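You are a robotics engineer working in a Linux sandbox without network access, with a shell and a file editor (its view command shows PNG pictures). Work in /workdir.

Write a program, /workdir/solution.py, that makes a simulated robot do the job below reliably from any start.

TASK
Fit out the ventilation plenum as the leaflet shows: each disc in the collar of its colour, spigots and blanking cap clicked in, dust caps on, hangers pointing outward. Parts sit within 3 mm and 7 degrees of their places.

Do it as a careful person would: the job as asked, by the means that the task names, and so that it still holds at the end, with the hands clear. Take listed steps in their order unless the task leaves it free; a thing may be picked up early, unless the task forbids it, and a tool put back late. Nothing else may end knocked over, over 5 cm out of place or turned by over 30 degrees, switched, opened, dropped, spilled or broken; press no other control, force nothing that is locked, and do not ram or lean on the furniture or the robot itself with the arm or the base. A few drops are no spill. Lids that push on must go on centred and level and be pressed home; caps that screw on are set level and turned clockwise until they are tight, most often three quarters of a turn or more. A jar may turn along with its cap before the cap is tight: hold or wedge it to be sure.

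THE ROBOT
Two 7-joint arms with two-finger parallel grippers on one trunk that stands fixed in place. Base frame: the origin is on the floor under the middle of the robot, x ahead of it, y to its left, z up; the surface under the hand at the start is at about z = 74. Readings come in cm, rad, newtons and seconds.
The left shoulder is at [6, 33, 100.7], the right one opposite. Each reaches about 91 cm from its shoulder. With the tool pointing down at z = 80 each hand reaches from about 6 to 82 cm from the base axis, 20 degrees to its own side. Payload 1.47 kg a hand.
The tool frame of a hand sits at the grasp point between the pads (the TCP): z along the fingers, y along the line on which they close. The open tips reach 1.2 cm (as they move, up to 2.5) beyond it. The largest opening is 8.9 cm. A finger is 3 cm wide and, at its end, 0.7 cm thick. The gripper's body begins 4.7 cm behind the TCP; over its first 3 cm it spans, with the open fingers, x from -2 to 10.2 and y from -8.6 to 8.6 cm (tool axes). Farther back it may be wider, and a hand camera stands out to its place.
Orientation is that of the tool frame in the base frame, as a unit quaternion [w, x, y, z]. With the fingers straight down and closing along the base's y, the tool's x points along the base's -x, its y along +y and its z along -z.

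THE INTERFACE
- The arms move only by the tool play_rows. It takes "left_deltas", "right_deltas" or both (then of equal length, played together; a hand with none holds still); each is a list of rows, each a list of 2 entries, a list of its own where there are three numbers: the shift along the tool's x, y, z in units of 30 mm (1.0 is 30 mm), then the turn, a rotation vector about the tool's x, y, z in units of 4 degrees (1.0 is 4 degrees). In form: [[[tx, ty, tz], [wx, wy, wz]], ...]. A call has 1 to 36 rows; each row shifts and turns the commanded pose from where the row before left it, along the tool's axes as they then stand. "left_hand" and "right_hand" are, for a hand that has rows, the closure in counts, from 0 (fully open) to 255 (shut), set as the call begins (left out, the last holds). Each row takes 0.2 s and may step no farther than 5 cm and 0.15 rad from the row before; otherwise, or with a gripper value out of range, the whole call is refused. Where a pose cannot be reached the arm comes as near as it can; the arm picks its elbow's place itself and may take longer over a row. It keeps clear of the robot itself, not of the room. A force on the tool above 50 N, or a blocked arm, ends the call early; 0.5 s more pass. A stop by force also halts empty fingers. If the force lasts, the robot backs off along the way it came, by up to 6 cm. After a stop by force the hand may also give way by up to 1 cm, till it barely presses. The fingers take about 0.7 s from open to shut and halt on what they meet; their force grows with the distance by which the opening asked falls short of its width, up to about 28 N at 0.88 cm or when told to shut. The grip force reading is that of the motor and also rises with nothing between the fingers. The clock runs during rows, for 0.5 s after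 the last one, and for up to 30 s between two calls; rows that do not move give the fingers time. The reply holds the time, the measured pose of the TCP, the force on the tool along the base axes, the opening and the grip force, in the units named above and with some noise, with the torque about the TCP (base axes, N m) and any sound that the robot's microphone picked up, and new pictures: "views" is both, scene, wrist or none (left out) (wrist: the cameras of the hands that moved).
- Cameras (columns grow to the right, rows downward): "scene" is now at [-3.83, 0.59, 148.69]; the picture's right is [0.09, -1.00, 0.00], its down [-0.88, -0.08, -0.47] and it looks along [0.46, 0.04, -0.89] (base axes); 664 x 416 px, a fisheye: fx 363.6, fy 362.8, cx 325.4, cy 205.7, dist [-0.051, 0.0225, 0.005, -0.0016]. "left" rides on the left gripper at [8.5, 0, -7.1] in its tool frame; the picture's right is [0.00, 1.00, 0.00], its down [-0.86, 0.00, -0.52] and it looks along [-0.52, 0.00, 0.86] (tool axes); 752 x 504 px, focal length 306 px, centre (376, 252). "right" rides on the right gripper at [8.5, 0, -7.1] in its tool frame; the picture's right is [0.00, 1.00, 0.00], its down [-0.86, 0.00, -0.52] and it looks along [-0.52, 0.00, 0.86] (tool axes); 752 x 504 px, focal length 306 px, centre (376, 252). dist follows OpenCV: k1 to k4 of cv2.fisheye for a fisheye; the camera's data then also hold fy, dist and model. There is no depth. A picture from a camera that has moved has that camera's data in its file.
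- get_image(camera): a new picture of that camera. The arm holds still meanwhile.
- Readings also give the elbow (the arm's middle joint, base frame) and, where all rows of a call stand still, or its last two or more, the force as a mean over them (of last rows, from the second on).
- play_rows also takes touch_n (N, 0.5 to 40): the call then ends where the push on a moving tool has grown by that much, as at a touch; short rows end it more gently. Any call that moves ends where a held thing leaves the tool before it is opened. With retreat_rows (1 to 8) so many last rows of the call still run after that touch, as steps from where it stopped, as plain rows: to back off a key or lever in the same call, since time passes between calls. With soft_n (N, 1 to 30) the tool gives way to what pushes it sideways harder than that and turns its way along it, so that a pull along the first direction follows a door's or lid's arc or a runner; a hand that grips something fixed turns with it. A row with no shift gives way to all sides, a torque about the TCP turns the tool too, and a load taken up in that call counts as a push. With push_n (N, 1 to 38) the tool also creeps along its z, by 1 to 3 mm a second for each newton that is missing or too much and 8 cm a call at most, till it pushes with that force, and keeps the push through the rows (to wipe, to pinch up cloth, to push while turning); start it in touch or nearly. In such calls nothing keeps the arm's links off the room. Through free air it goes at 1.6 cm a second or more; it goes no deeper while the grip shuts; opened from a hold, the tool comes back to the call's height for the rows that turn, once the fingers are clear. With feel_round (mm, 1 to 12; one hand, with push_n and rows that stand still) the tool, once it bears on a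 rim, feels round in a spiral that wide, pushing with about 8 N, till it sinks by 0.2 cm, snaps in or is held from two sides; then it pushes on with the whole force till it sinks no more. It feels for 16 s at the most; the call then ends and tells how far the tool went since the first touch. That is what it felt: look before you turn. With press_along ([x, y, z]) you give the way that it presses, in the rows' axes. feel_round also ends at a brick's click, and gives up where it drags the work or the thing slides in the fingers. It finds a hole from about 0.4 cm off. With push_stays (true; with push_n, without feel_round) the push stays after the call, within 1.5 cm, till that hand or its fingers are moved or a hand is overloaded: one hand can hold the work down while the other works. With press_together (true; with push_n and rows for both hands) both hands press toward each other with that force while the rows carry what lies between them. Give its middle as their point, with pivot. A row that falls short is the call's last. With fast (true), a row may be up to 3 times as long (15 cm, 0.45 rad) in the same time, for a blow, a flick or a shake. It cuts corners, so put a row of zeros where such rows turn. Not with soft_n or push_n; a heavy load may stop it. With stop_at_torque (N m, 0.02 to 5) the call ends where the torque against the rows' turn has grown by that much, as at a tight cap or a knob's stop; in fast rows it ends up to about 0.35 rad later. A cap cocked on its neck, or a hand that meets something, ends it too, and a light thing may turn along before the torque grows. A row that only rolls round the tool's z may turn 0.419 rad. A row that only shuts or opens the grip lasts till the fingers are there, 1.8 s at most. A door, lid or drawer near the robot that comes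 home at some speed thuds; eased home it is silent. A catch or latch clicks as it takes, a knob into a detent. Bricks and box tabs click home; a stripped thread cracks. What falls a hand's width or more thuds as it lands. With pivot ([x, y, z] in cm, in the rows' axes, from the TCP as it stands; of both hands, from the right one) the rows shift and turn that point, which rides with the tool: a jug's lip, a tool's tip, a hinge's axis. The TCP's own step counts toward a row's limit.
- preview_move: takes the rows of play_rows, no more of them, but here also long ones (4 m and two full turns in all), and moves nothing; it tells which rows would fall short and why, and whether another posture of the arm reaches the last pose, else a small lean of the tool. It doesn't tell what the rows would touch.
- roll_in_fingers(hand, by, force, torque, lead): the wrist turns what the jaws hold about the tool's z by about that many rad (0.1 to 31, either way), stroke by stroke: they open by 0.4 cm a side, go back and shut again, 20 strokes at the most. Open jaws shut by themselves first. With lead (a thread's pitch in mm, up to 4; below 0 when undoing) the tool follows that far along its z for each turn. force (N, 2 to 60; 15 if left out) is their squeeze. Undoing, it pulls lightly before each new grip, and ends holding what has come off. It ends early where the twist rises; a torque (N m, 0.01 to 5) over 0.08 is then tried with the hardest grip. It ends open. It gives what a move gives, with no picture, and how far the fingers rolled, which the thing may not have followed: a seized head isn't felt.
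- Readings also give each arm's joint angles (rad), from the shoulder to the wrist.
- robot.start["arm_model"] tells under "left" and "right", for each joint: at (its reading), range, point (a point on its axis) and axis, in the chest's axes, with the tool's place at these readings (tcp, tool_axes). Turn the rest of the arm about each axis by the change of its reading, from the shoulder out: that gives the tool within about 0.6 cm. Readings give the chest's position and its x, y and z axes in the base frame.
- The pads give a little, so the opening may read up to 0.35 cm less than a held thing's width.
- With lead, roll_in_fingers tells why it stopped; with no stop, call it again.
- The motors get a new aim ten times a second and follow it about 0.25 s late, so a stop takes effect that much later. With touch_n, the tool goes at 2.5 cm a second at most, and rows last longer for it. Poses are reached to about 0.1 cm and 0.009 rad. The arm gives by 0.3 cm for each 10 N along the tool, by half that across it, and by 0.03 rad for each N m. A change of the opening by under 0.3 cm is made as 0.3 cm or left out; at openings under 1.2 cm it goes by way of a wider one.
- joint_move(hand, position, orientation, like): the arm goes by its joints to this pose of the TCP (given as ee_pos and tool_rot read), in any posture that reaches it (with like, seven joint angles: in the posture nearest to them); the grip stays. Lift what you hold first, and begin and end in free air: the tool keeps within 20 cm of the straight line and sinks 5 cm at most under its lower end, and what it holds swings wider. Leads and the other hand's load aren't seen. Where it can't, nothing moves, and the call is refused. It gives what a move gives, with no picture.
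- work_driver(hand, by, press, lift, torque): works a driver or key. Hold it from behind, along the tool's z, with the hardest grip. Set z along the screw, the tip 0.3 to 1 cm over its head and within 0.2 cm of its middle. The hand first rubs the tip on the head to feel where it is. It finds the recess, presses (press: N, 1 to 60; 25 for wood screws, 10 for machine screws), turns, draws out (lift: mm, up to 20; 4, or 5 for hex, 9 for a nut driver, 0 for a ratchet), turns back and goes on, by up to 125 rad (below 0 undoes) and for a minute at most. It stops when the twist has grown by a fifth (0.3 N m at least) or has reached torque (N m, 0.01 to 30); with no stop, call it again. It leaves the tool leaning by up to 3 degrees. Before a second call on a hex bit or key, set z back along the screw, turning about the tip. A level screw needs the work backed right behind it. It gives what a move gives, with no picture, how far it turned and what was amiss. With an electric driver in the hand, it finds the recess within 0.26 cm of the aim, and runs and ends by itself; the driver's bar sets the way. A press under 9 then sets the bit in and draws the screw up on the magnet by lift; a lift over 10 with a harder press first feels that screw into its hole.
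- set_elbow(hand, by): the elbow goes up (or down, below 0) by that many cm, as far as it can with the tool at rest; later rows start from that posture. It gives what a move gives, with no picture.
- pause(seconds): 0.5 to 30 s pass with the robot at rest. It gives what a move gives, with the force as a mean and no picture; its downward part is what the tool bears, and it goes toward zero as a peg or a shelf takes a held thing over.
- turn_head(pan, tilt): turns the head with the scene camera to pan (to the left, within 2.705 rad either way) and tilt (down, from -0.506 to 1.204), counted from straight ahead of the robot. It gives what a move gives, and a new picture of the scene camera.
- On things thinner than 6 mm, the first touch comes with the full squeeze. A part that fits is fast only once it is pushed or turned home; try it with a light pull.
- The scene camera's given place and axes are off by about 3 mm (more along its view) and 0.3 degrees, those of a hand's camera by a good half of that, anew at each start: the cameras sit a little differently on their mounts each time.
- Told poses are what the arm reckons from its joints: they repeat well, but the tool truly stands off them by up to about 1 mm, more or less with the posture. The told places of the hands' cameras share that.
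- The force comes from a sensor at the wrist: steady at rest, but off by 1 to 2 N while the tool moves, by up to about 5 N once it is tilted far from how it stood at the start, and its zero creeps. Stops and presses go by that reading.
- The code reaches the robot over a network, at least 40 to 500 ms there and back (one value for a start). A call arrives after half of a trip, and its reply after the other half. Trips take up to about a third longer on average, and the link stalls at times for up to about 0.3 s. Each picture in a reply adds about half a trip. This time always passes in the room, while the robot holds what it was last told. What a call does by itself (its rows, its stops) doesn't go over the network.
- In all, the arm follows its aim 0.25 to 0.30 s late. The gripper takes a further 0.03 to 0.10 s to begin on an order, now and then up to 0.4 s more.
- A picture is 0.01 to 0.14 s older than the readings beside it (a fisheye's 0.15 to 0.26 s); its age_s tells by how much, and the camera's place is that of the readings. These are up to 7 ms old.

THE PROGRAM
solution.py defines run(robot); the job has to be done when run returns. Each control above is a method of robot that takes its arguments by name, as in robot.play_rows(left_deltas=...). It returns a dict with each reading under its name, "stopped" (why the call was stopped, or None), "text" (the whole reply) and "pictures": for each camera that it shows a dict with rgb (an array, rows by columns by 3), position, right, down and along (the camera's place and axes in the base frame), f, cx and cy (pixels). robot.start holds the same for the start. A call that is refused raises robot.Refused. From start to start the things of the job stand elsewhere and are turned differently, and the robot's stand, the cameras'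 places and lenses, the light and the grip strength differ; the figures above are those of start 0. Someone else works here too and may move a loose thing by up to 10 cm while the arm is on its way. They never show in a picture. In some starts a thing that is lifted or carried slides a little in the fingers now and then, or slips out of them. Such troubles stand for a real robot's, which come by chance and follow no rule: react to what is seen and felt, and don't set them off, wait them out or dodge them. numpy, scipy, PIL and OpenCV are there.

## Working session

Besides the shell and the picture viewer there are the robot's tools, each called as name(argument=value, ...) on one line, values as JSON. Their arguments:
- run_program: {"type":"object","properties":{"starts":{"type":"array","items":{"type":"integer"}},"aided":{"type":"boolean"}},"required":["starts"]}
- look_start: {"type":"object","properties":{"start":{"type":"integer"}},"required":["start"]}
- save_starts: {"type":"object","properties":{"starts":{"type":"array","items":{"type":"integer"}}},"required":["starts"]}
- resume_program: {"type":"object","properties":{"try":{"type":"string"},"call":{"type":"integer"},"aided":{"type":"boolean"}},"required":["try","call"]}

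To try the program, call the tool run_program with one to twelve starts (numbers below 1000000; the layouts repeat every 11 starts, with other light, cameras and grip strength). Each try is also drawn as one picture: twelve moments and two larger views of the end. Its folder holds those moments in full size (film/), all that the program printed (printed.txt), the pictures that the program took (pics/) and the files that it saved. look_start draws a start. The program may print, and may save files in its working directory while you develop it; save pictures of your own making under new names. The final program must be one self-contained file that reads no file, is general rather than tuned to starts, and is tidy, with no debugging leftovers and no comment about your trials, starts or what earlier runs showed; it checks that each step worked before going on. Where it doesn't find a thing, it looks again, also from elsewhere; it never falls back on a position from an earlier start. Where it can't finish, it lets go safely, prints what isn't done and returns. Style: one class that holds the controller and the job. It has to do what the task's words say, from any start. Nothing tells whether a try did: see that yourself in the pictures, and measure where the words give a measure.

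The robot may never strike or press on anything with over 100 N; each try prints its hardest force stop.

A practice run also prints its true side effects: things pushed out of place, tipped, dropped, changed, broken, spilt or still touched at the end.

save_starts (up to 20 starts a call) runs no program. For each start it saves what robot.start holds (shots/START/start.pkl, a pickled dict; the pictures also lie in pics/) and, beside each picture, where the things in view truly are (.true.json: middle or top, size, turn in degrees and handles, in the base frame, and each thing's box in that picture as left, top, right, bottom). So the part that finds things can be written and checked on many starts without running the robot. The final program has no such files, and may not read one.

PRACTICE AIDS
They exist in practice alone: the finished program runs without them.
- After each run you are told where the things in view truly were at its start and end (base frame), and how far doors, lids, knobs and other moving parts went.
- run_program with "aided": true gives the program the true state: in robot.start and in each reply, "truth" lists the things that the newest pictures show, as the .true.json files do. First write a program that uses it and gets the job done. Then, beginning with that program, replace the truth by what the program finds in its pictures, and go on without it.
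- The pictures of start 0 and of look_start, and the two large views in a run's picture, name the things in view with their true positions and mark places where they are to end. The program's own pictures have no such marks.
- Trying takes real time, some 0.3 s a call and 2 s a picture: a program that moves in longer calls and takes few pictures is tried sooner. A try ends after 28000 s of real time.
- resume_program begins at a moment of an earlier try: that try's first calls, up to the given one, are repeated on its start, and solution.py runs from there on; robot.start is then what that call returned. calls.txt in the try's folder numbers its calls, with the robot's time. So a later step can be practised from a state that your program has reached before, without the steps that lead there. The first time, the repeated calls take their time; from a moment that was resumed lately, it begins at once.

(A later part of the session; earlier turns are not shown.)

```bash
cd /workdir && ls runs | tail -8 && python3 sm.py runs/020_start12 runs/020_start13 runs/020_start19 | cut -c1-260; grep -n "limit at\|leant\|pop\|out of reach\|REFUSED\|thud" runs/020_start*/log.txt | cut -c1-300
```

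```text
019_start15
019_start18
020_start12
020_start13
020_start14
020_start16
020_start17
020_start19
== runs/020_start12

30 drag(drag(10.2 right (71.72,-16.15,74.27 y106 t71.3) -> (77.83,-15.21,74.27 y146 t71.3))) s.70 s.63 E[1,-2,0]y-0.6t71.3/71 look_around(hanger)
44 r grey hanger c3.0 (60,-30) VIA L11 s.74 s.75 E[3,0,0]y0.5t71.3/71
55 r grey hanger c1.2 (44,-20)  L34 s.62 s.61 E[-1,2,0]y0.3t71.3/71 s.50 H[0,2,-3]y-0.1t0.8/1 s.28 <<ol passed its limit at 50 N (the readings are from after the stop); the commanded pose is now the me>> s.48 E[0,2,1]y0.0t0.0/2
69 r grey hanger c4.2 (77,-16) VIA L11 s.78 s.79 E[2,-2,0]y0.1t71.3/71
78 r grey hanger c1.3 (50,-23)  L34 s.66 s.58 E[-1,3,0]y0.1t71.3/71 prior[-1.3,-0.8,-3.1] s.62 H[-1,1,-3]y0.2t2.9/1 s.80 FEEL[-0.16, 0.06, -3.59] s.46 E[-1,-2,1]y0.0
95 r green disc c0.4 (50,-57)  L0 s.80 s.80 E[0,0,1]y0.4 s.45 H[0,0,0]y-0.1t0.6/1 s.80 s.73 E[-1,-1,1]y0.0
108 r orange disc c0.2 (73,-23)  L0 s.74 s.73 E[0,1,1]y-0.4 s.48 H[0,0,0]y-0.8t0.2/0 s.88 s.65 E[-2,-1,1]y-1.0
121 l purple disc c0.5 (54,41)  L0 s.80 s.74 E[-1,0,0]y0.2 s.41 H[-1,0,0]y-0.2t0.1/0 s.85 s.75 E[0,1,1]y0.0
135 l yellow disc c0.5 (77,19)  L10 s.80 s.80 E[-1,0,1]y-0.0 s.52 H[0,0,0]y-0.1t0.4/1 s.85 s.74 E[-1,1,1]y0.0
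148 l blue disc c1.0 (61,26)  L10 s.81 s.82 E[-1,0,1]y0.3 s.52 H[0,1,1]y0.3t0.4/1 s.78 s.70 E[-1,1,1]y0.0
161 l black blanking cap c0.7 (66,37)  L0 s.68 s.69 E[0,0,1]y-0.6 s.68 H[0,1,0]y-0.2t0.1/0 s.82 P! s.67 E[-1,0,1]y0.0
174 l grey spigot c0.2 (47,27)  L0 s.73 s.70 E[0,1,0] s.74 H[0,0,0]t0.2/0 s.81 P! s.70 E[0,0,1]
187 r grey spigot c0.4 (50,-49)  L0 s.69 s.66 s.76 s.80 P! s.72
201 r grey spigot c0.1 (42,4)  L0 s.71 s.70 E[0,0,1] s.75 H[0,1,1]t0.5/0 s.82 P! s.70 E[-1,0,1]
214 l grey spigot c1.0 (74,4)  L10 s.72 s.67 E[-1,0,0] s.56 H[-1,0,1]t0.5/0 s.81 P! s.69 E[0,0,1]
228 r grey spigot c1.4 (81,-44)  L10 s.72 s.64 s.62 s.83 P! s.74
242 r red dust cap c0.3 (56,-38)  L0 s.77 s.76 E[0,1,1]y0.4 !! line_up: RuntimeError('the part left the fingers') !! insert: RuntimeError('the part left the fingers') look_around(dust cap)
255 r red dust cap c0.3 (42,-6)  L0 s.80 s.78 E[-1,0,1]y-0.9 s.71 H[0,1,0]y0.4 s.85 s.73 E[-1,-1,0]y0.0
268 l red dust cap c0.7 (68,18)  L0 s.78 s.79 E[-1,0,1]y0.4 s.55 H[0,1,0]y0.3t0.2/0 s.85 s.74 E[0,1,0]y1.0
283 l red dust cap c0.8 (48,15)  L0 s.76 s.76 E[-1,0,1]y-1.9 s.67 H[0,2,0]y-0.4t0.3/0 s.80 s.73 E[-1,0,0]y0.0
297 r red dust cap c1.1 (42,-35)  L0 s.75 s.77 E[0,0,1]y-0.4 s.72 H[-1,1,0]y-0.0t0.2/0 s.82 s.78 E[-1,-1,0]y0.0
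312 r red dust cap c1.3 (56,-39)  L0 s.77 s.78 E[-1,0,1]y0.5 prior[-0.2,1.4,4.3] s.52 H[0,2,4]y-0.1t0.2/1 s.81 s.75 E[-1,0,0]y0.0
== runs/020_start13

34 drag(drag(9.3 right (69.06,-15.32,74.61 y93 t73.9) -> (73.06,-15.32,74.61 y93 t73.9))) s.70 s.50 E[0,-2,2]y0.6t71.2/71 look_around(hanger)
49 drag(drag(14.9 right (58.42,-22.37,74.27 y42 t71.3) -> (58.89,-26.74,74.27 y82 t71.3))) s.66 s.62 E[-2,-2,0]y-0.2t71.3/71 look_around(hanger)
62 drag(drag(10.4 right (58.25,-26.32,74.24 y72 t71.3) -> (56.25,-32.32,74.24 y72 t71.3))) s.59 s.61 E[0,-2,0]y-0.0t71.3/71 look_around(hanger)
75 r grey hanger c5.8 (57,-32) VIA L4 s.79 s.81 E[-2,-4,0]y-0.0t71.3/71
84 r grey hanger c1.3 (45,-22)  L34 s.63 s.60 E[1,-2,0]y0.2t71.3/71 prior[-0.1,2.1,-2.6] s.52 H[0,0,-2]y-0.2t3.0/1 s.29 <<ol passed its limit at 50 N (the readings are from after the stop); the commanded pose is now the me>> s.51 E[1,2,1]y0.1t0.0/2
98 r grey hanger c10.6 (73,-16) VIA L12 s.70 E[-3,-8,10]y131.3t92.7/71 !! set_down: RuntimeError('something lies where the part was to go') look_around(hanger)
116 r grey hanger c7.3 (73,-15) VIA L4 s.74 s.76 E[-1,-3,0]y-0.3t71.3/71
127 r grey hanger c2.4 (43,-13)  L34 s.68 s.44 E[-1,2,0]y-3.9t67.3/71 s.51 H[0,-1,0]y-0.9t0.3/3 s.33 s.54 E[0,-1,1]y0.1t0.0/2
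143 l yellow disc c0.4 (69,34)  L0 s.80 s.79 E[0,1,1]y0.2 s.39 H[0,1,1]y-0.1t0.2/0 s.86 s.71 E[0,1,1]y0.1
158 l purple disc c0.3 (50,20)  L0 s.77 s.78 E[0,1,1]y-0.6 s.39 H[0,2,2]y-0.0t0.4/0 s.81 s.67 E[0,1,1]y-1.9
171 r green disc c0.8 (56,-42)  L0 s.81 s.81 E[2,0,1]y-0.0 !! pick: RuntimeError('the fingers missed the part') look_around(disc)
185 r orange disc c0.5 (75,-20)  L0 s.72 s.70 E[0,1,1]y0.6 s.46 H[0,0,0]y-0.0t0.4/0 s.79 s.64 E[0,0,1]y0.1
198 r green disc c0.4 (53,-48)  L0 s.81 s.80 E[1,0,1]y0.0 s.52 H[0,2,1]y-0.2t0.2/1 s.74 s.66 E[-1,0,1]y0.1
211 l blue disc c1.5 (64,19)  L10 s.79 s.74 E[1,1,1]y0.4 s.42 H[1,0,0]y4.7t0.4/0 s.79 s.65 E[0,1,1]y5.1
225 l black blanking cap c1.2 (80,34)  L10 s.59 s.57 E[0,1,1]y4.0 prior[0.5,2.7,0.6] s.57 H[0,2,0]y0.0t0.2/0 s.80 P! s.65 E[0,0,1]y0.1
238 l grey spigot c0.3 (51,40)  L0 s.68 s.62 E[0,2,1] s.66 H[0,2,1]t0.5/1 s.71 FEEL[-0.12, 0.02, -0.43] P! s.63 E[0,0,1]
254 l grey spigot c0.1 (42,6)  L0 s.67 s.65 E[0,1,1] s.71 H[0,1,0]t0.5/1 s.77 P! s.63 E[0,0,1]
267 l grey spigot c0.3 (75,23)  L0 s.69 s.62 E[-1,1,1] s.72 H[0,1,1]t0.5/0 s.74 P! s.67 E[1,0,1]
280 r grey spigot c0.4 (66,-41)  L0 s.71 s.71 s.66 s.85 P! s.70
294 r grey spigot c1.0 (53,-22)  L10 s.68 s.67 s.68 s.82 P! s.76
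307 r red dust cap c0.5 (49,-32)  L0 s.76 s.76 E[1,1,1]y-0.6 s.71 H[-1,1,0]y0.3t0.3/0 s.86 s.75 E[0,-1,0]y0.1
320 r red dust cap c0.4 (45,-45)  L0 s.77 s.77 E[0,1,1]y0.6 s.71 H[0,1,0]y-0.1t0.2/0 s.83 s.76 E[0,0,0]y0.1
333 l red dust cap c1.0 (73,12)  L0 s.75 s.74 E[0,0,1]y-0.6 s.50 H[1,2,1]y-0.2t0.3/0 s.81 s.71 E[-1,0,0]y0.1
348 l red dust cap c1.0 (40,24)  L0 s.76 s.76 E[1,1,1]y0.6 s.43 H[1,2,1]y-0.1t0.5/0 s.84 s.72 E[0,0,0]y0.1
361 r red dust cap c3.0 (45,-5)  L20 s.75 s.73 E[-1,1,1]y-0.4 s.55 H[0,2,0]y-0.0t0.2/0 s.78 s.71 E[0,1,0]y0.1
== runs/020_start19

32 l grey hanger c5.8 (46,-32) VIA L11 s.72 s.72 E[-1,-1,0]y-0.1t71.3/71
41 l grey hanger c1.2 (54,33)  L34 s.60 s.56 E[0,2,0]y-0.4t71.3/71 s.48 H[0,-1,-2]y0.1t0.2/1 s.82 s.50 E[0,0,1]y0.1t0.0/1
54 r grey hanger c5.1 (77,5) VIA L11 s.80 s.79 E[2,4,0]y0.2t71.3/71
64 r grey hanger c1.1 (46,-23)  L34 s.68 s.62 E[0,2,0]y0.3t71.3/71 s.54 H[0,2,-2]y0.4t0.7/1 s.86 s.46 E[-1,3,1]y0.1t0.0/2
77 r orange disc c0.4 (53,-56)  L0 s.79 s.77 E[0,2,1]y0.4 s.38 H[0,0,2]y0.4t0.2/0 s.86 s.73 E[-1,1,1]y0.1
90 r green disc c0.5 (58,-30)  L10 s.80 s.80 E[-1,1,1]y-0.5 s.50 H[0,1,0]y-0.7t0.2/0 s.81 s.69 E[-1,1,1]y-0.9
103 l yellow disc c0.6 (74,39)  L0 s.80 s.79 E[-1,1,1]y0.2 s.44 H[-2,0,0]y0.1t0.2/0 s.86 s.75 E[-1,2,1]y0.1
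117 l purple disc c0.6 (51,14)  L0 s.78 s.73 E[-2,1,1]y-0.4 s.42 H[-1,1,1]y0.4t0.1/0 s.84 s.75 E[-2,2,1]y1.1
130 l blue disc c1.0 (64,37)  L10 s.79 s.79 E[-1,1,1]y-0.0 s.60 H[0,1,1]y0.4t0.5/1 s.77 s.69 E[-1,2,1]y0.1
143 l black blanking cap c0.5 (42,46)  L0 s.66 s.68 E[-1,1,1]y-0.3 s.66 H[0,1,1]y0.1t0.2/0 s.84 P! s.74 E[-1,2,1]y0.1
156 l grey spigot c0.3 (57,48)  L0 s.71 s.71 E[0,1,1] s.70 H[-1,1,2]t0.1/0 s.83 P! s.69 E[0,2,1]
169 r grey spigot c0.4 (54,-43)  L0 s.74 s.71 s.74 s.82 P! s.71
183 r grey spigot c0.5 (78,-32)  L10 s.78 s.74 !! pick: RuntimeError("something is in the fingers' way") look_around(spigot)
194 r grey spigot c0.7 (77,-26)  L10 s.73 s.67 s.62 s.80 P! s.72
207 l grey spigot c0.8 (63,15)  L0 s.73 s.66 E[-1,1,1] s.72 H[0,1,0]t0.1/0 s.78 P! s.70 E[-1,2,1]
221 l grey spigot c0.8 (75,13)  L10 s.75 s.68 E[-1,2,1] s.62 H[-1,1,0]t0.1/0 s.85 P! s.73 E[0,2,1]
236 l red dust cap c0.3 (64,26)  L0 s.77 s.77 E[-1,1,1]y-0.4 s.67 H[0,2,1]y0.1t0.3/0 s.84 s.77 E[-1,2,0]y0.1
249 l red dust cap c0.4 (41,12)  L0 s.80 s.80 E[0,2,1]y-0.4 s.67 H[0,2,0]y0.4t0.1/0 s.85 s.75 E[-1,2,0]y0.1
262 r red dust cap c0.5 (64,-48)  L0 s.80 s.78 E[-1,1,1]y0.6 s.63 H[0,0,1]y0.2t0.2/0 s.84 s.72 E[-1,1,0]y0.1
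276 r red dust cap c0.8 (44,-42)  L0 s.77 s.79 E[0,1,1]y0.7 s.68 H[0,0,1]y0.2t0.3/0 s.84 s.74 E[-1,1,0]y0.1
289 r red dust cap c0.9 (76,-11)  L10 s.77 s.77 E[0,1,1]y-0.5 s.51 H[0,0,1]y0.1t0.4/0 s.76 s.73 E[0,1,0]y0.1
runs/020_start12/log.txt:123:  64  145.5    . play right=[14] touch_n=4 > r [ 57.47 -19.72  88.64] F[1.7, 0.7, -0.5] w4.0 stopped in row 9 (right hand): the force on the tool passed its limit at 50 N (the readings are from after the stop); the commanded pose is now the me
runs/020_start13/log.txt:187:  93  246.2    . play right=[14] touch_n=4 > r [ 57.59 -14.75  88.55] F[-0.2, 0.1, -0.9] w3.99 stopped in row 9 (right hand): the force on the tool passed its limit at 50 N (the readings are from after the stop); the commanded pose is now the me
runs/020_start16/log.txt:519: 193  362.5    . play right=[6] push_n=36 > r [53.73  0.53 85.47] F[-3.4, -1.9, 3.2] w5.52 heard: snap | stopped in row 5 (right hand): the force on the tool passed its limit at 50 N (the readings are from after the stop); the commanded pose is now the me
```

```bash
cd /workdir && sed -n 100,140p runs/020_start12/log.txt | cut -c1-330; echo; sed -n 170,290p runs/020_start13/log.txt | cut -c1-260
```

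```text
  55  127.9  pick(plan(1.2 right grey hanger (44.00,-20.38,74.26 y-90 t71.3) -> (57.50,-19.85,77.01 y-90 t0.0) seat w4.0 lean 34))
  56  130.2   . play right=[3] right_hand=99 > r [ 43.98 -30.6   86.44] F[-1.2, -0.6, -0.1] w5.45 q[-0.2 -0.  -0.   2.4  0.7  1.  -2.3] e[ 10. -34. 130.] 
  56  130.2   locate(grey hanger (44.00,-20.38,74.26 y-90 t71.3))
  57  130.2    . get_ camera=right > r [ 43.98 -30.6   86.44] F[-1.2, -0.6, -0.1] w5.45 
  57  130.2    fit (44.00,-20.58,74.26 y-90 t71.3) -> (43.96,-20.50,74.21 y-89 t69.7) sup 0.62
  57  130.2    fit (43.96,-20.50,74.26 y-90 t71.3) -> (43.96,-20.44,74.27 y-90 t71.3) sup 0.61
  57  130.2   TRUE err [-0.11  0.25  0.01] yaw 0.3 tilt 71.3/71
  58  132.8   . play right=[4] > r [ 44.07 -28.52  82.16] F[-1.8, -0.5, -0.5] w5.45 q[-0.1  0.1 -0.   2.5  0.8  0.9 -2.3] e[ 13. -34. 130.] 
  59  135.9   . play right=[12] touch_n=6 > r [ 43.92 -28.55  76.98] F[-1.4, -0.5, -0.5] w5.45 
  60  137.3   . play right=[1] right_hand=254 > r [ 43.92 -28.56  77.  ] F[-1.9, -0.4, -0.1] w4.0 
  60  137.3  = pick: (57.50,-19.85,77.01 y-90 t0.0) cpu 0.2
  60  137.3  insert(grey hanger (57.50,-19.85,77.01 y-90 t0.0), (57.50,-19.85,77.01 y-90 t0.0))
  60  137.3   line_up((57.50,-19.85,77.01 y-90 t0.0), 10)
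  61  141.6    . play right=[18] > r [ 57.56 -19.81  93.28] F[1.5, 0.2, 0.1] w4.0 q[ 0.4  0.5  0.2  1.6 -0.6  1.5 -0.9] e[ 22. -26. 124.] 
  62  141.6    . get_ camera=right > r [ 57.56 -19.81  93.28] F[1.5, 0.2, 0.1] w4.0 
  62  141.6    prior SLIDE err [ 0.04  0.18 -0.23] yaw -0.2 tilt 0.3/1
  62  141.6    measure_held(rec, 10)
  62  141.6     fit (57.53,-19.84,84.72 y-90 t0.3) -> (57.45,-19.82,84.67 y-90 t0.8) sup 0.50
  62  141.6    in_hand [ 5.2  -0.09  6.86] TRUE err [ 0.    0.19 -0.27] yaw -0.1 tilt 0.8/1
  62  141.6    fit (57.49,-6.00,74.06 y0 t0.0) -> (57.53,-6.02,74.06 y-0 t0.0) sup 0.28
  62  141.6   = line_up: (57.53,-19.89,85.62 y89 t143.0) cpu 0.1
  62  141.6   enter((57.53,-19.89,85.62 y89 t143.0))
  63  143.2    . play right=[3] > r [ 57.44 -19.86  91.45] F[1.5, 0.6, -0.2] w4.0 q[ 0.4  0.5  0.2  1.6 -0.6  1.4 -0.8] e[ 22. -26. 124.] 
  64  145.5    . play right=[14] touch_n=4 > r [ 57.47 -19.72  88.64] F[1.7, 0.7, -0.5] w4.0 stopped in row 9 (right hand): the force on the tool passed its limit at 50 N (the readings are from after the stop); the commanded pose is now the me
  65  147.4    . play right=[6] push_n=10 > r [ 57.51 -19.84  86.53] F[1.6, 0.2, -0.2] w4.0 
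  65  147.4   = enter: True cpu 0.0
  65  147.4   press_home()
  66  149.3    . play right=[6] push_n=5 > r [ 57.53 -19.84  85.84] F[1.6, 0.6, 0.2] w4.0 
  66  149.3   = press_home: True cpu 0.0
  66  149.3   let_go((57.50,-19.85,77.01 y-90 t0.0))
  67  150.4    . play right=[1] right_hand=99 > r [ 57.54 -19.85  85.84] F[1.5, 0.3, 0.8] w5.45 
  68  151.7    . play right=[3] > r [ 57.51 -19.86  95.84] F[1.7, 0.1, 0.5] w5.45 q[ 0.4  0.4  0.2  1.6 -0.6  1.5 -0.9] e[ 22. -26. 125.] 
  68  151.7   = let_go: grey hanger (57.50,-19.85,77.01 y-90 t0.0) cpu 0.0
  69  151.7   . get_ camera=right > r [ 57.51 -19.86  95.84] F[1.7, 0.1, 0.5] w5.45 
  69  151.7   sits(grey hanger (57.50,-19.85,77.01 y-90 t0.0), [1])
  69  151.7    fit (57.50,-19.85,77.01 y-90 t0.0) -> (57.52,-19.89,76.93 y-91 t0.3) sup 0.48
  69  151.7   = sits: True cpu 0.0
  69  151.7   TRUE err [-0.    0.15  0.06] yaw 0.0 tilt 0.0/2 col 0.98
  69  151.7  plan([1])
  69  151.7   detour(rec, [1])
  69  151.7   = detour: plan(4.2 right grey hanger (77.04,-16.30,74.27 y133 t71.3) -> (50.00,-23.38,74.26 y-90 t71.3) VIA w4.0 lean 11) cpu 0.5

  86  228.1   TRUE err [ 0.12 -0.22  0.03] yaw 0.2 tilt 71.3/71
  87  230.3   . play right=[4] > r [ 41.35 -14.94  82.09] F[-0.3, -0.1, 0.2] w5.45 q[ 0.3  0.2  0.5  2.4 -0.8  1.   2.4] e[ 14. -28. 129.] 
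  88  233.4   . play right=[11] touch_n=6 > r [ 41.36 -14.92  77.17] F[-0.3, -0.1, 0.2] w5.45 
  89  235.4   . play right=[1] right_hand=254 > r [ 41.36 -14.92  77.19] F[0.0, -0.2, 0.1] w3.99 
  89  235.4  = pick: (57.58,-14.81,77.03 y-90 t0.0) cpu 0.1
  89  235.4  insert(grey hanger (57.58,-14.81,77.03 y-90 t0.0), (57.58,-14.81,77.03 y-90 t0.0))
  89  235.4   line_up((57.58,-14.81,77.03 y-90 t0.0), 10)
  90  241.4    . play right=[26] > r [ 57.5  -14.74  93.37] F[0.0, -0.1, -0.7] w3.99 q[ 0.2  0.6  0.6  1.4 -0.8  1.7 -0.7] e[ 26. -27. 122.] 
  91  241.4    . get_ camera=right > r [ 57.5  -14.74  93.37] F[0.0, -0.1, -0.7] w3.99 
  91  241.4    prior SLIDE err [-0.01  0.21 -0.26] yaw -0.2 tilt 0.2/1
  91  241.4    measure_held(rec, 10)
  91  241.4     fit (57.49,-15.26,84.77 y-90 t2.8) -> (57.50,-15.27,84.75 y-90 t3.0) sup 0.52
  91  241.4    in_hand [4.74 0.   7.22] TRUE err [-0.    0.05 -0.23] yaw -0.2 tilt 3.0/1
  91  241.4    fit (57.56,-0.96,74.08 y0 t0.0) -> (57.58,-0.98,74.08 y0 t0.0) sup 0.29
  91  241.4   = line_up: (57.58,-14.75,85.67 y90 t146.1) cpu 0.1
  91  241.4   enter((57.58,-14.75,85.67 y90 t146.1))
  92  243.7    . play right=[4] > r [ 57.66 -14.77  91.52] F[0.1, -0.2, -0.7] w3.99 q[ 0.1  0.6  0.6  1.5 -0.8  1.6 -0.7] e[ 26. -28. 122.] 
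  93  246.2    . play right=[14] touch_n=4 > r [ 57.59 -14.75  88.55] F[-0.2, 0.1, -0.9] w3.99 stopped in row 9 (right hand): the force on the tool passed its limit at 50 N (the readings are from after the stop); the commanded pose is now the me
  94  248.2    . play right=[6] push_n=10 > r [ 57.62 -14.93  86.79] F[-0.6, -3.4, -0.1] w3.99 
  94  248.2   = enter: True cpu 0.0
  94  248.2   press_home()
  95  250.3    . play right=[6] push_n=5 > r [ 57.59 -14.94  86.12] F[-0.1, -3.1, -0.1] w3.99 
  95  250.3   = press_home: True cpu 0.0
  95  250.3   let_go((57.58,-14.81,77.03 y-90 t0.0))
  96  251.6    . play right=[1] right_hand=99 > r [ 57.62 -14.78  86.15] F[0.0, 0.1, -0.2] w5.45 
  97  253.1    . play right=[3] > r [ 57.62 -14.8   96.14] F[-0.3, -0.4, -0.3] w5.45 q[ 0.1  0.6  0.6  1.4 -0.7  1.7 -0.8] e[ 25. -27. 123.] 
  97  253.1   = let_go: grey hanger (57.58,-14.81,77.03 y-90 t0.0) cpu 0.0
  98  253.1   . get_ camera=right > r [ 57.62 -14.8   96.14] F[-0.3, -0.4, -0.3] w5.45 
  98  253.1   sits(grey hanger (57.58,-14.81,77.03 y-90 t0.0), [1])
  98  253.1    fit (57.58,-14.81,77.03 y-90 t0.0) -> (57.53,-14.83,76.93 y-91 t0.2) sup 0.51
  98  253.1   = sits: True cpu 0.0
  98  253.1   TRUE err [0.08 0.19 0.08] yaw 0.1 tilt 0.0/2 col 0.99
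  98  253.1  plan([1])
  98  253.1   detour(rec, [1])
  98  253.1   = detour: plan(10.6 right grey hanger (72.63,-15.95,77.24 y-102 t93.2) -> (43.00,-13.38,74.28 y-90 t71.3) VIA w4.0 lean 12) cpu 0.7
  98  253.1   way_out(rec)
  98  253.1   = way_out: drag(12.0 right (72.63,-15.95,77.24 y-102 t93.2) -> (72.46,-12.81,77.24 y-122 t93.2)) cpu 1.0
  98  253.1  = plan: plan(10.6 right grey hanger (72.63,-15.95,77.24 y-102 t93.2) -> (43.00,-13.38,74.28 y-90 t71.3) VIA w4.0 lean 12) cpu 1.7
  98  253.1  pick(plan(10.6 right grey hanger (72.63,-15.95,77.24 y-102 t93.2) -> (43.00,-13.38,74.28 y-90 t71.3) VIA w4.0 lean 12))
  99  259.4   . play right=[16] right_hand=99 > r [74.73 -9.02 88.25] F[-0.3, 0.0, -0.2] w5.45 q[0.2 1.  0.2 0.9 0.  1.2 2.2] e[ 32. -27. 113.] 
  99  259.4   locate(grey hanger (72.63,-15.95,77.24 y-102 t93.2))
 100  259.4    . get_ camera=right > r [74.73 -9.02 88.25] F[-0.3, 0.0, -0.2] w5.45 
 100  259.4    fit (72.63,-15.95,77.24 y-102 t93.2) -> (72.78,-15.84,76.88 y-157 t92.7) sup 0.70
 100  259.4   TRUE err [-0.32 -0.82  0.98] yaw 131.3 tilt 92.7/71
 101  261.8   . play right=[4] > r [75.13 -8.15 82.71] F[0.2, -0.1, 0.1] w5.45 q[0.2 1.2 0.2 0.7 0.  1.2 2.1] e[ 34. -26. 108.] 
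 102  265.1   . play right=[12] touch_n=6 > r [75.05 -8.16 77.67] F[0.1, -0.1, -0.1] w5.45 
 103  266.9   . play right=[1] right_hand=254 > r [75.13 -8.14 77.69] F[0.1, 0.2, 1.9] w4.03 
 103  266.9  = pick: (43.00,-13.38,74.28 y-90 t71.3) cpu 0.2
 103  266.9  set_down((43.00,-13.38,74.28 y-90 t71.3))
 104  274.3   . play right=[33] > r [ 42.94 -20.61  81.87] F[0.0, 0.1, -0.7] w4.03 q[-0.   0.3  0.6  2.2 -0.7  1.2 -0.5] e[ 18. -30. 128.] 
 105  276.8   . play right=[11] touch_n=4 > r [ 43.03 -20.59  79.22] F[-0.1, 0.0, -1.1] w3.99 stopped in row 8 (right hand): the force on the tool changed by as much as was asked; the commanded pose now lies on the row's line, as far along as t
 105  276.8  !! set_down: RuntimeError('something lies where the part was to go')
 105  276.8  set_down((72.78,-15.84,76.88 y-157 t92.7))
 106  284.3   . play right=[33] > r [75.11 -8.13 81.77] F[0.2, 0.2, -0.6] w3.99 q[0.2 1.2 0.2 0.7 0.  1.2 2.1] e[ 34. -26. 108.] 
 107  287.5   . play right=[12] touch_n=4 > r [75.11 -8.09 77.78] F[0.6, -0.4, 0.2] w3.99 stopped in row 12 (right hand): the force on the tool changed by as much as was asked; the commanded pose now lies on the row's line, as far along as 
 107  287.5   let_go((72.78,-15.84,76.88 y-157 t92.7), 4)
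 108  288.8    . play right=[1] right_hand=99 > r [75.12 -8.09 77.78] F[0.0, 0.0, -0.3] w5.45 
 109  290.7    . play right=[5] > r [74.32 -9.29 91.61] F[-0.3, 0.0, -0.6] w5.45 q[0.2 1.1 0.2 0.6 0.  1.4 2.2] e[ 34. -26. 110.] 
 109  290.7   = let_go: grey hanger (72.78,-15.84,76.88 y-157 t92.7) cpu 0.0
 109  290.7  look_around(hanger)
 110  292.0   . play right=[2] > r [ 72.38 -10.02  98.67] F[0.0, 0.1, -0.7] w5.48 q[0.2 1.  0.2 0.6 0.1 1.5 2.2] e[ 32. -27. 113.] 
 111  294.5   . play right=[8] right_hand=0 > r [ 73.1  -10.54  99.83] F[-0.2, 0.1, 0.0] w8.88 q[ 0.5  0.9  0.   0.7 -0.5  1.4  1.4] e[ 29. -21. 116.] 
 112  294.5   . get_ camera=right > r [ 73.1  -10.54  99.83] F[-0.2, 0.1, 0.0] w8.88 
 113  297.1   . play right=[6] right_hand=0 > r [ 77.3  -10.67  99.46] F[-0.1, 0.2, -0.6] w8.84 q[ 0.2  0.9  0.3  0.7 -0.3  1.3  0.1] e[ 32. -26. 114.] 
 114  297.1   . get_ camera=right > r [ 77.3  -10.67  99.46] F[-0.1, 0.2, -0.6] w8.84 
 115  299.6   . play right=[6] right_hand=0 > r [ 73.88 -12.98  99.82] F[0.2, 0.1, 0.1] w8.88 q[-0.2  1.   0.8  0.8 -0.2  1.4 -1.2] e[ 32. -33. 114.] 
 116  299.6   . get_ camera=right > r [ 73.88 -12.98  99.82] F[0.2, 0.1, 0.1] w8.88 
 116  299.6   take_stock([3], arr(600, 370), arr(600, 370), hanger)
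 116  299.6   = take_stock: None cpu 12.2
 116  299.6   parts 17 red dust cap (73.10,12.35,74.07 y30 t0.0); grey spigot (52.72,-21.76,74.08 y1 t0.0); orange disc (74.77,-19.51,74.09 y2 t0.0); grey hanger (72.67,-15.37,74.28 y73 t71.3)
 116  299.6  = look_around: None cpu 12.5
 116  299.6  plan([1])
 116  299.6   detour(rec, [1])
 116  299.6   = detour: plan(7.3 right grey hanger (72.67,-15.37,74.28 y73 t71.3) -> (43.00,-13.38,74.28 y-90 t71.3) VIA w4.0 lean 4) cpu 0.6
 116  299.6  = plan: plan(7.3 right grey hanger (72.67,-15.37,74.28 y73 t71.3) -> (43.00,-13.38,74.28 y-90 t71.3) VIA w4.0 lean 4) cpu 0.7
 116  299.6  pick(plan(7.3 right grey hanger (72.67,-15.37,74.28 y73 t71.3) -> (43.00,-13.38,74.28 y-90 t71.3) VIA w4.0 lean 4))
 116  299.6   park()
 117  316.1    . play right=[10] > r [ 31.09 -38.13 111.11] F[0.0, 0.3, 0.1] w8.88 q[-0.9 -0.8  0.4  2.2  0.3  1.7 -0.6] e[ -4. -17. 124.] 
 118  317.9    . join  > r [ 30.97 -37.98 110.97] F[-0.1, 0.0, -0.2] w8.88 
 119  321.4   . play right=[12] right_hand=99 > r [ 74.42 -10.54  88.05] F[-0.1, 0.0, -0.2] w5.48 q[ 0.2  1.1  0.3  0.6 -0.2  1.4  2.2] e[ 33. -26. 109.] 
 119  321.4   locate(grey hanger (72.67,-15.37,74.28 y73 t71.3))
 120  321.4    . get_ camera=right > r [ 74.42 -10.54  88.05] F[-0.1, 0.0, -0.2] w5.48 
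 120  321.4    fit (72.57,-15.47,74.28 y73 t71.3) -> (72.60,-15.54,74.34 y71 t70.6) sup 0.74
 120  321.4    fit (72.60,-15.44,74.28 y73 t71.3) -> (72.62,-15.48,74.29 y73 t71.3) sup 0.76
 120  321.4   TRUE err [-0.14 -0.28  0.03] yaw -0.3 tilt 71.3/71
 121  323.4   . play right=[3] > r [ 74.23 -10.12  83.08] F[0.0, 0.1, 0.2] w5.48 q[ 0.2  1.1  0.3  0.8 -0.2  1.3  2.2] e[ 34. -26. 109.] 
 122  326.7   . play right=[12] touch_n=6 > r [ 74.22 -10.04  77.9 ] F[0.2, 0.3, -0.2] w5.45 
 123  328.7   . play right=[1] right_hand=254 > r [ 74.23 -10.05  77.95] F[-0.3, 0.3, 0.1] w3.99 
 123  328.7  = pick: (43.00,-13.38,74.28 y-90 t71.3) cpu 0.3
 123  328.7  set_down((43.00,-13.38,74.28 y-90 t71.3))
 124  336.0   . play right=[32] > r [ 42.98 -18.92  81.91] F[0.0, 0.2, -0.8] w3.99 q[-0.4  0.   0.8  2.5 -0.1  0.7 -1.1] e[ 12. -32. 130.] 
 125  339.2   . play right=[12] touch_n=4 > r [ 43.01 -19.02  77.93] F[-0.6, 0.2, 1.9] w3.99 stopped in row 12 (right hand): the force on the tool changed by as much as was asked; the commanded pose now lies on the row's line, as far along as 
 125  339.2   let_go((43.00,-13.38,74.28 y-90 t71.3), 0)
 126  340.4    . play right=[1] right_hand=99 > r [ 42.92 -19.05  77.94] F[0.2, 0.2, -0.2] w5.45 
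 127  341.9    . play right=[3] > r [ 42.95 -18.86  87.94] F[0.2, 0.1, -0.2] w5.45 q[-0.5 -0.2  0.8  2.4  0.1  0.8 -1.3] e[  7. -29. 130.] 
 127  341.9   = let_go: grey hanger (43.00,-13.38,74.28 y-90 t71.3) cpu 0.0
 127  341.9  plan([1])
 127  341.9  = plan: plan(2.4 right grey hanger (43.00,-13.38,74.28 y-90 t71.3) -> (57.55,12.89,77.03 y90 t0.0) seat w4.0 lean 34) cpu 0.0
 127  341.9  pick(plan(2.4 right grey hanger (43.00,-13.38,74.28 y-90 t71.3) -> (57.55,12.89,77.03 y90 t0.0) seat w4.0 lean 34))
 127  341.9   park()
 128  345.1    . play right=[11] > r [ 31.06 -38.18 111.01] F[0.2, -0.2, -0.3] w5.45 q[-0.8 -0.8  0.4  2.2  0.3  1.7 -0.5] e[ -5. -19. 124.] 
 129  346.9    . join  > r [ 31.01 -37.97 110.96] F[0.0, 0.2, -0.1] w5.45 
 130  350.2   . play right=[12] right_hand=99 > r [ 42.98 -23.68  86.46] F[-0.1, 0.3, -0.4] w5.45 q[ 0.4 -0.1 -0.5  2.5  0.8  0.9 -2.1] e[  8. -34. 130.] 
 130  350.2   locate(grey hanger (43.00,-13.38,74.28 y-90 t71.3))
 131  350.2    . get_ camera=right > r [ 42.98 -23.68  86.46] F[-0.1, 0.3, -0.4] w5.45 
 131  350.2    fit (43.00,-13.58,74.28 y-90 t71.3) -> (42.97,-13.65,73.99 y-94 t67.3) sup 0.68
 131  350.2    fit (42.97,-13.64,74.28 y-90 t71.3) -> (42.98,-13.62,74.28 y-90 t71.3) sup 0.44
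 131  350.2   TRUE err [-0.07  0.15  0.05] yaw -3.9 tilt 67.3/71
 132  352.4   . play right=[4] > r [ 43.14 -21.62  82.76] F[0.1, -0.1, -0.1] w5.45 q[ 0.5  0.  -0.4  2.5  0.8  0.8 -2.1] e[ 11. -32. 130.] 
 133  355.7   . play right=[12] touch_n=6 > r [ 42.98 -21.73  77.68] F[0.1, 0.0, 0.0] w5.45 
 134  357.7   . play right=[1] right_hand=254 > r [ 42.96 -21.68  77.71] F[0.1, 0.0, -0.1] w3.99 
 134  357.7  = pick: (57.55,12.89,77.03 y90 t0.0) cpu 0.2
 134  357.7  insert(grey hanger (57.55,12.89,77.03 y90 t0.0), (57.55,12.89,77.03 y90 t0.0))
 134  357.7   line_up((57.55,12.89,77.03 y90 t0.0), 10)
 135  364.4    . play right=[29] > r [57.44 12.57 93.64] F[0.1, -0.1, -1.2] w3.99 q[ 0.8  0.6 -0.2  1.5  0.9  0.9  1.6] e[ 21. -20. 123.] 
 136  364.4    . get_ camera=right > r [57.44 12.57 93.64] F[0.1, -0.1, -1.2] w3.99 
 136  364.4    prior SLIDE err [ 0.03 -0.1  -0.04] yaw -0.8 tilt 0.4/3
 136  364.4    measure_held(rec, 10)
 136  364.4     fit (57.44,12.92,84.80 y90 t0.4) -> (57.40,12.87,84.84 y90 t0.3) sup 0.51
 136  364.4    in_hand [5.1  0.03 7.18] TRUE err [ 0.02 -0.12 -0.01] yaw -0.9 tilt 0.3/3
 136  364.4    fit (57.56,-0.96,74.08 y0 t0.0) -> (57.59,-1.02,74.08 y0 t0.0) sup 0.33
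```

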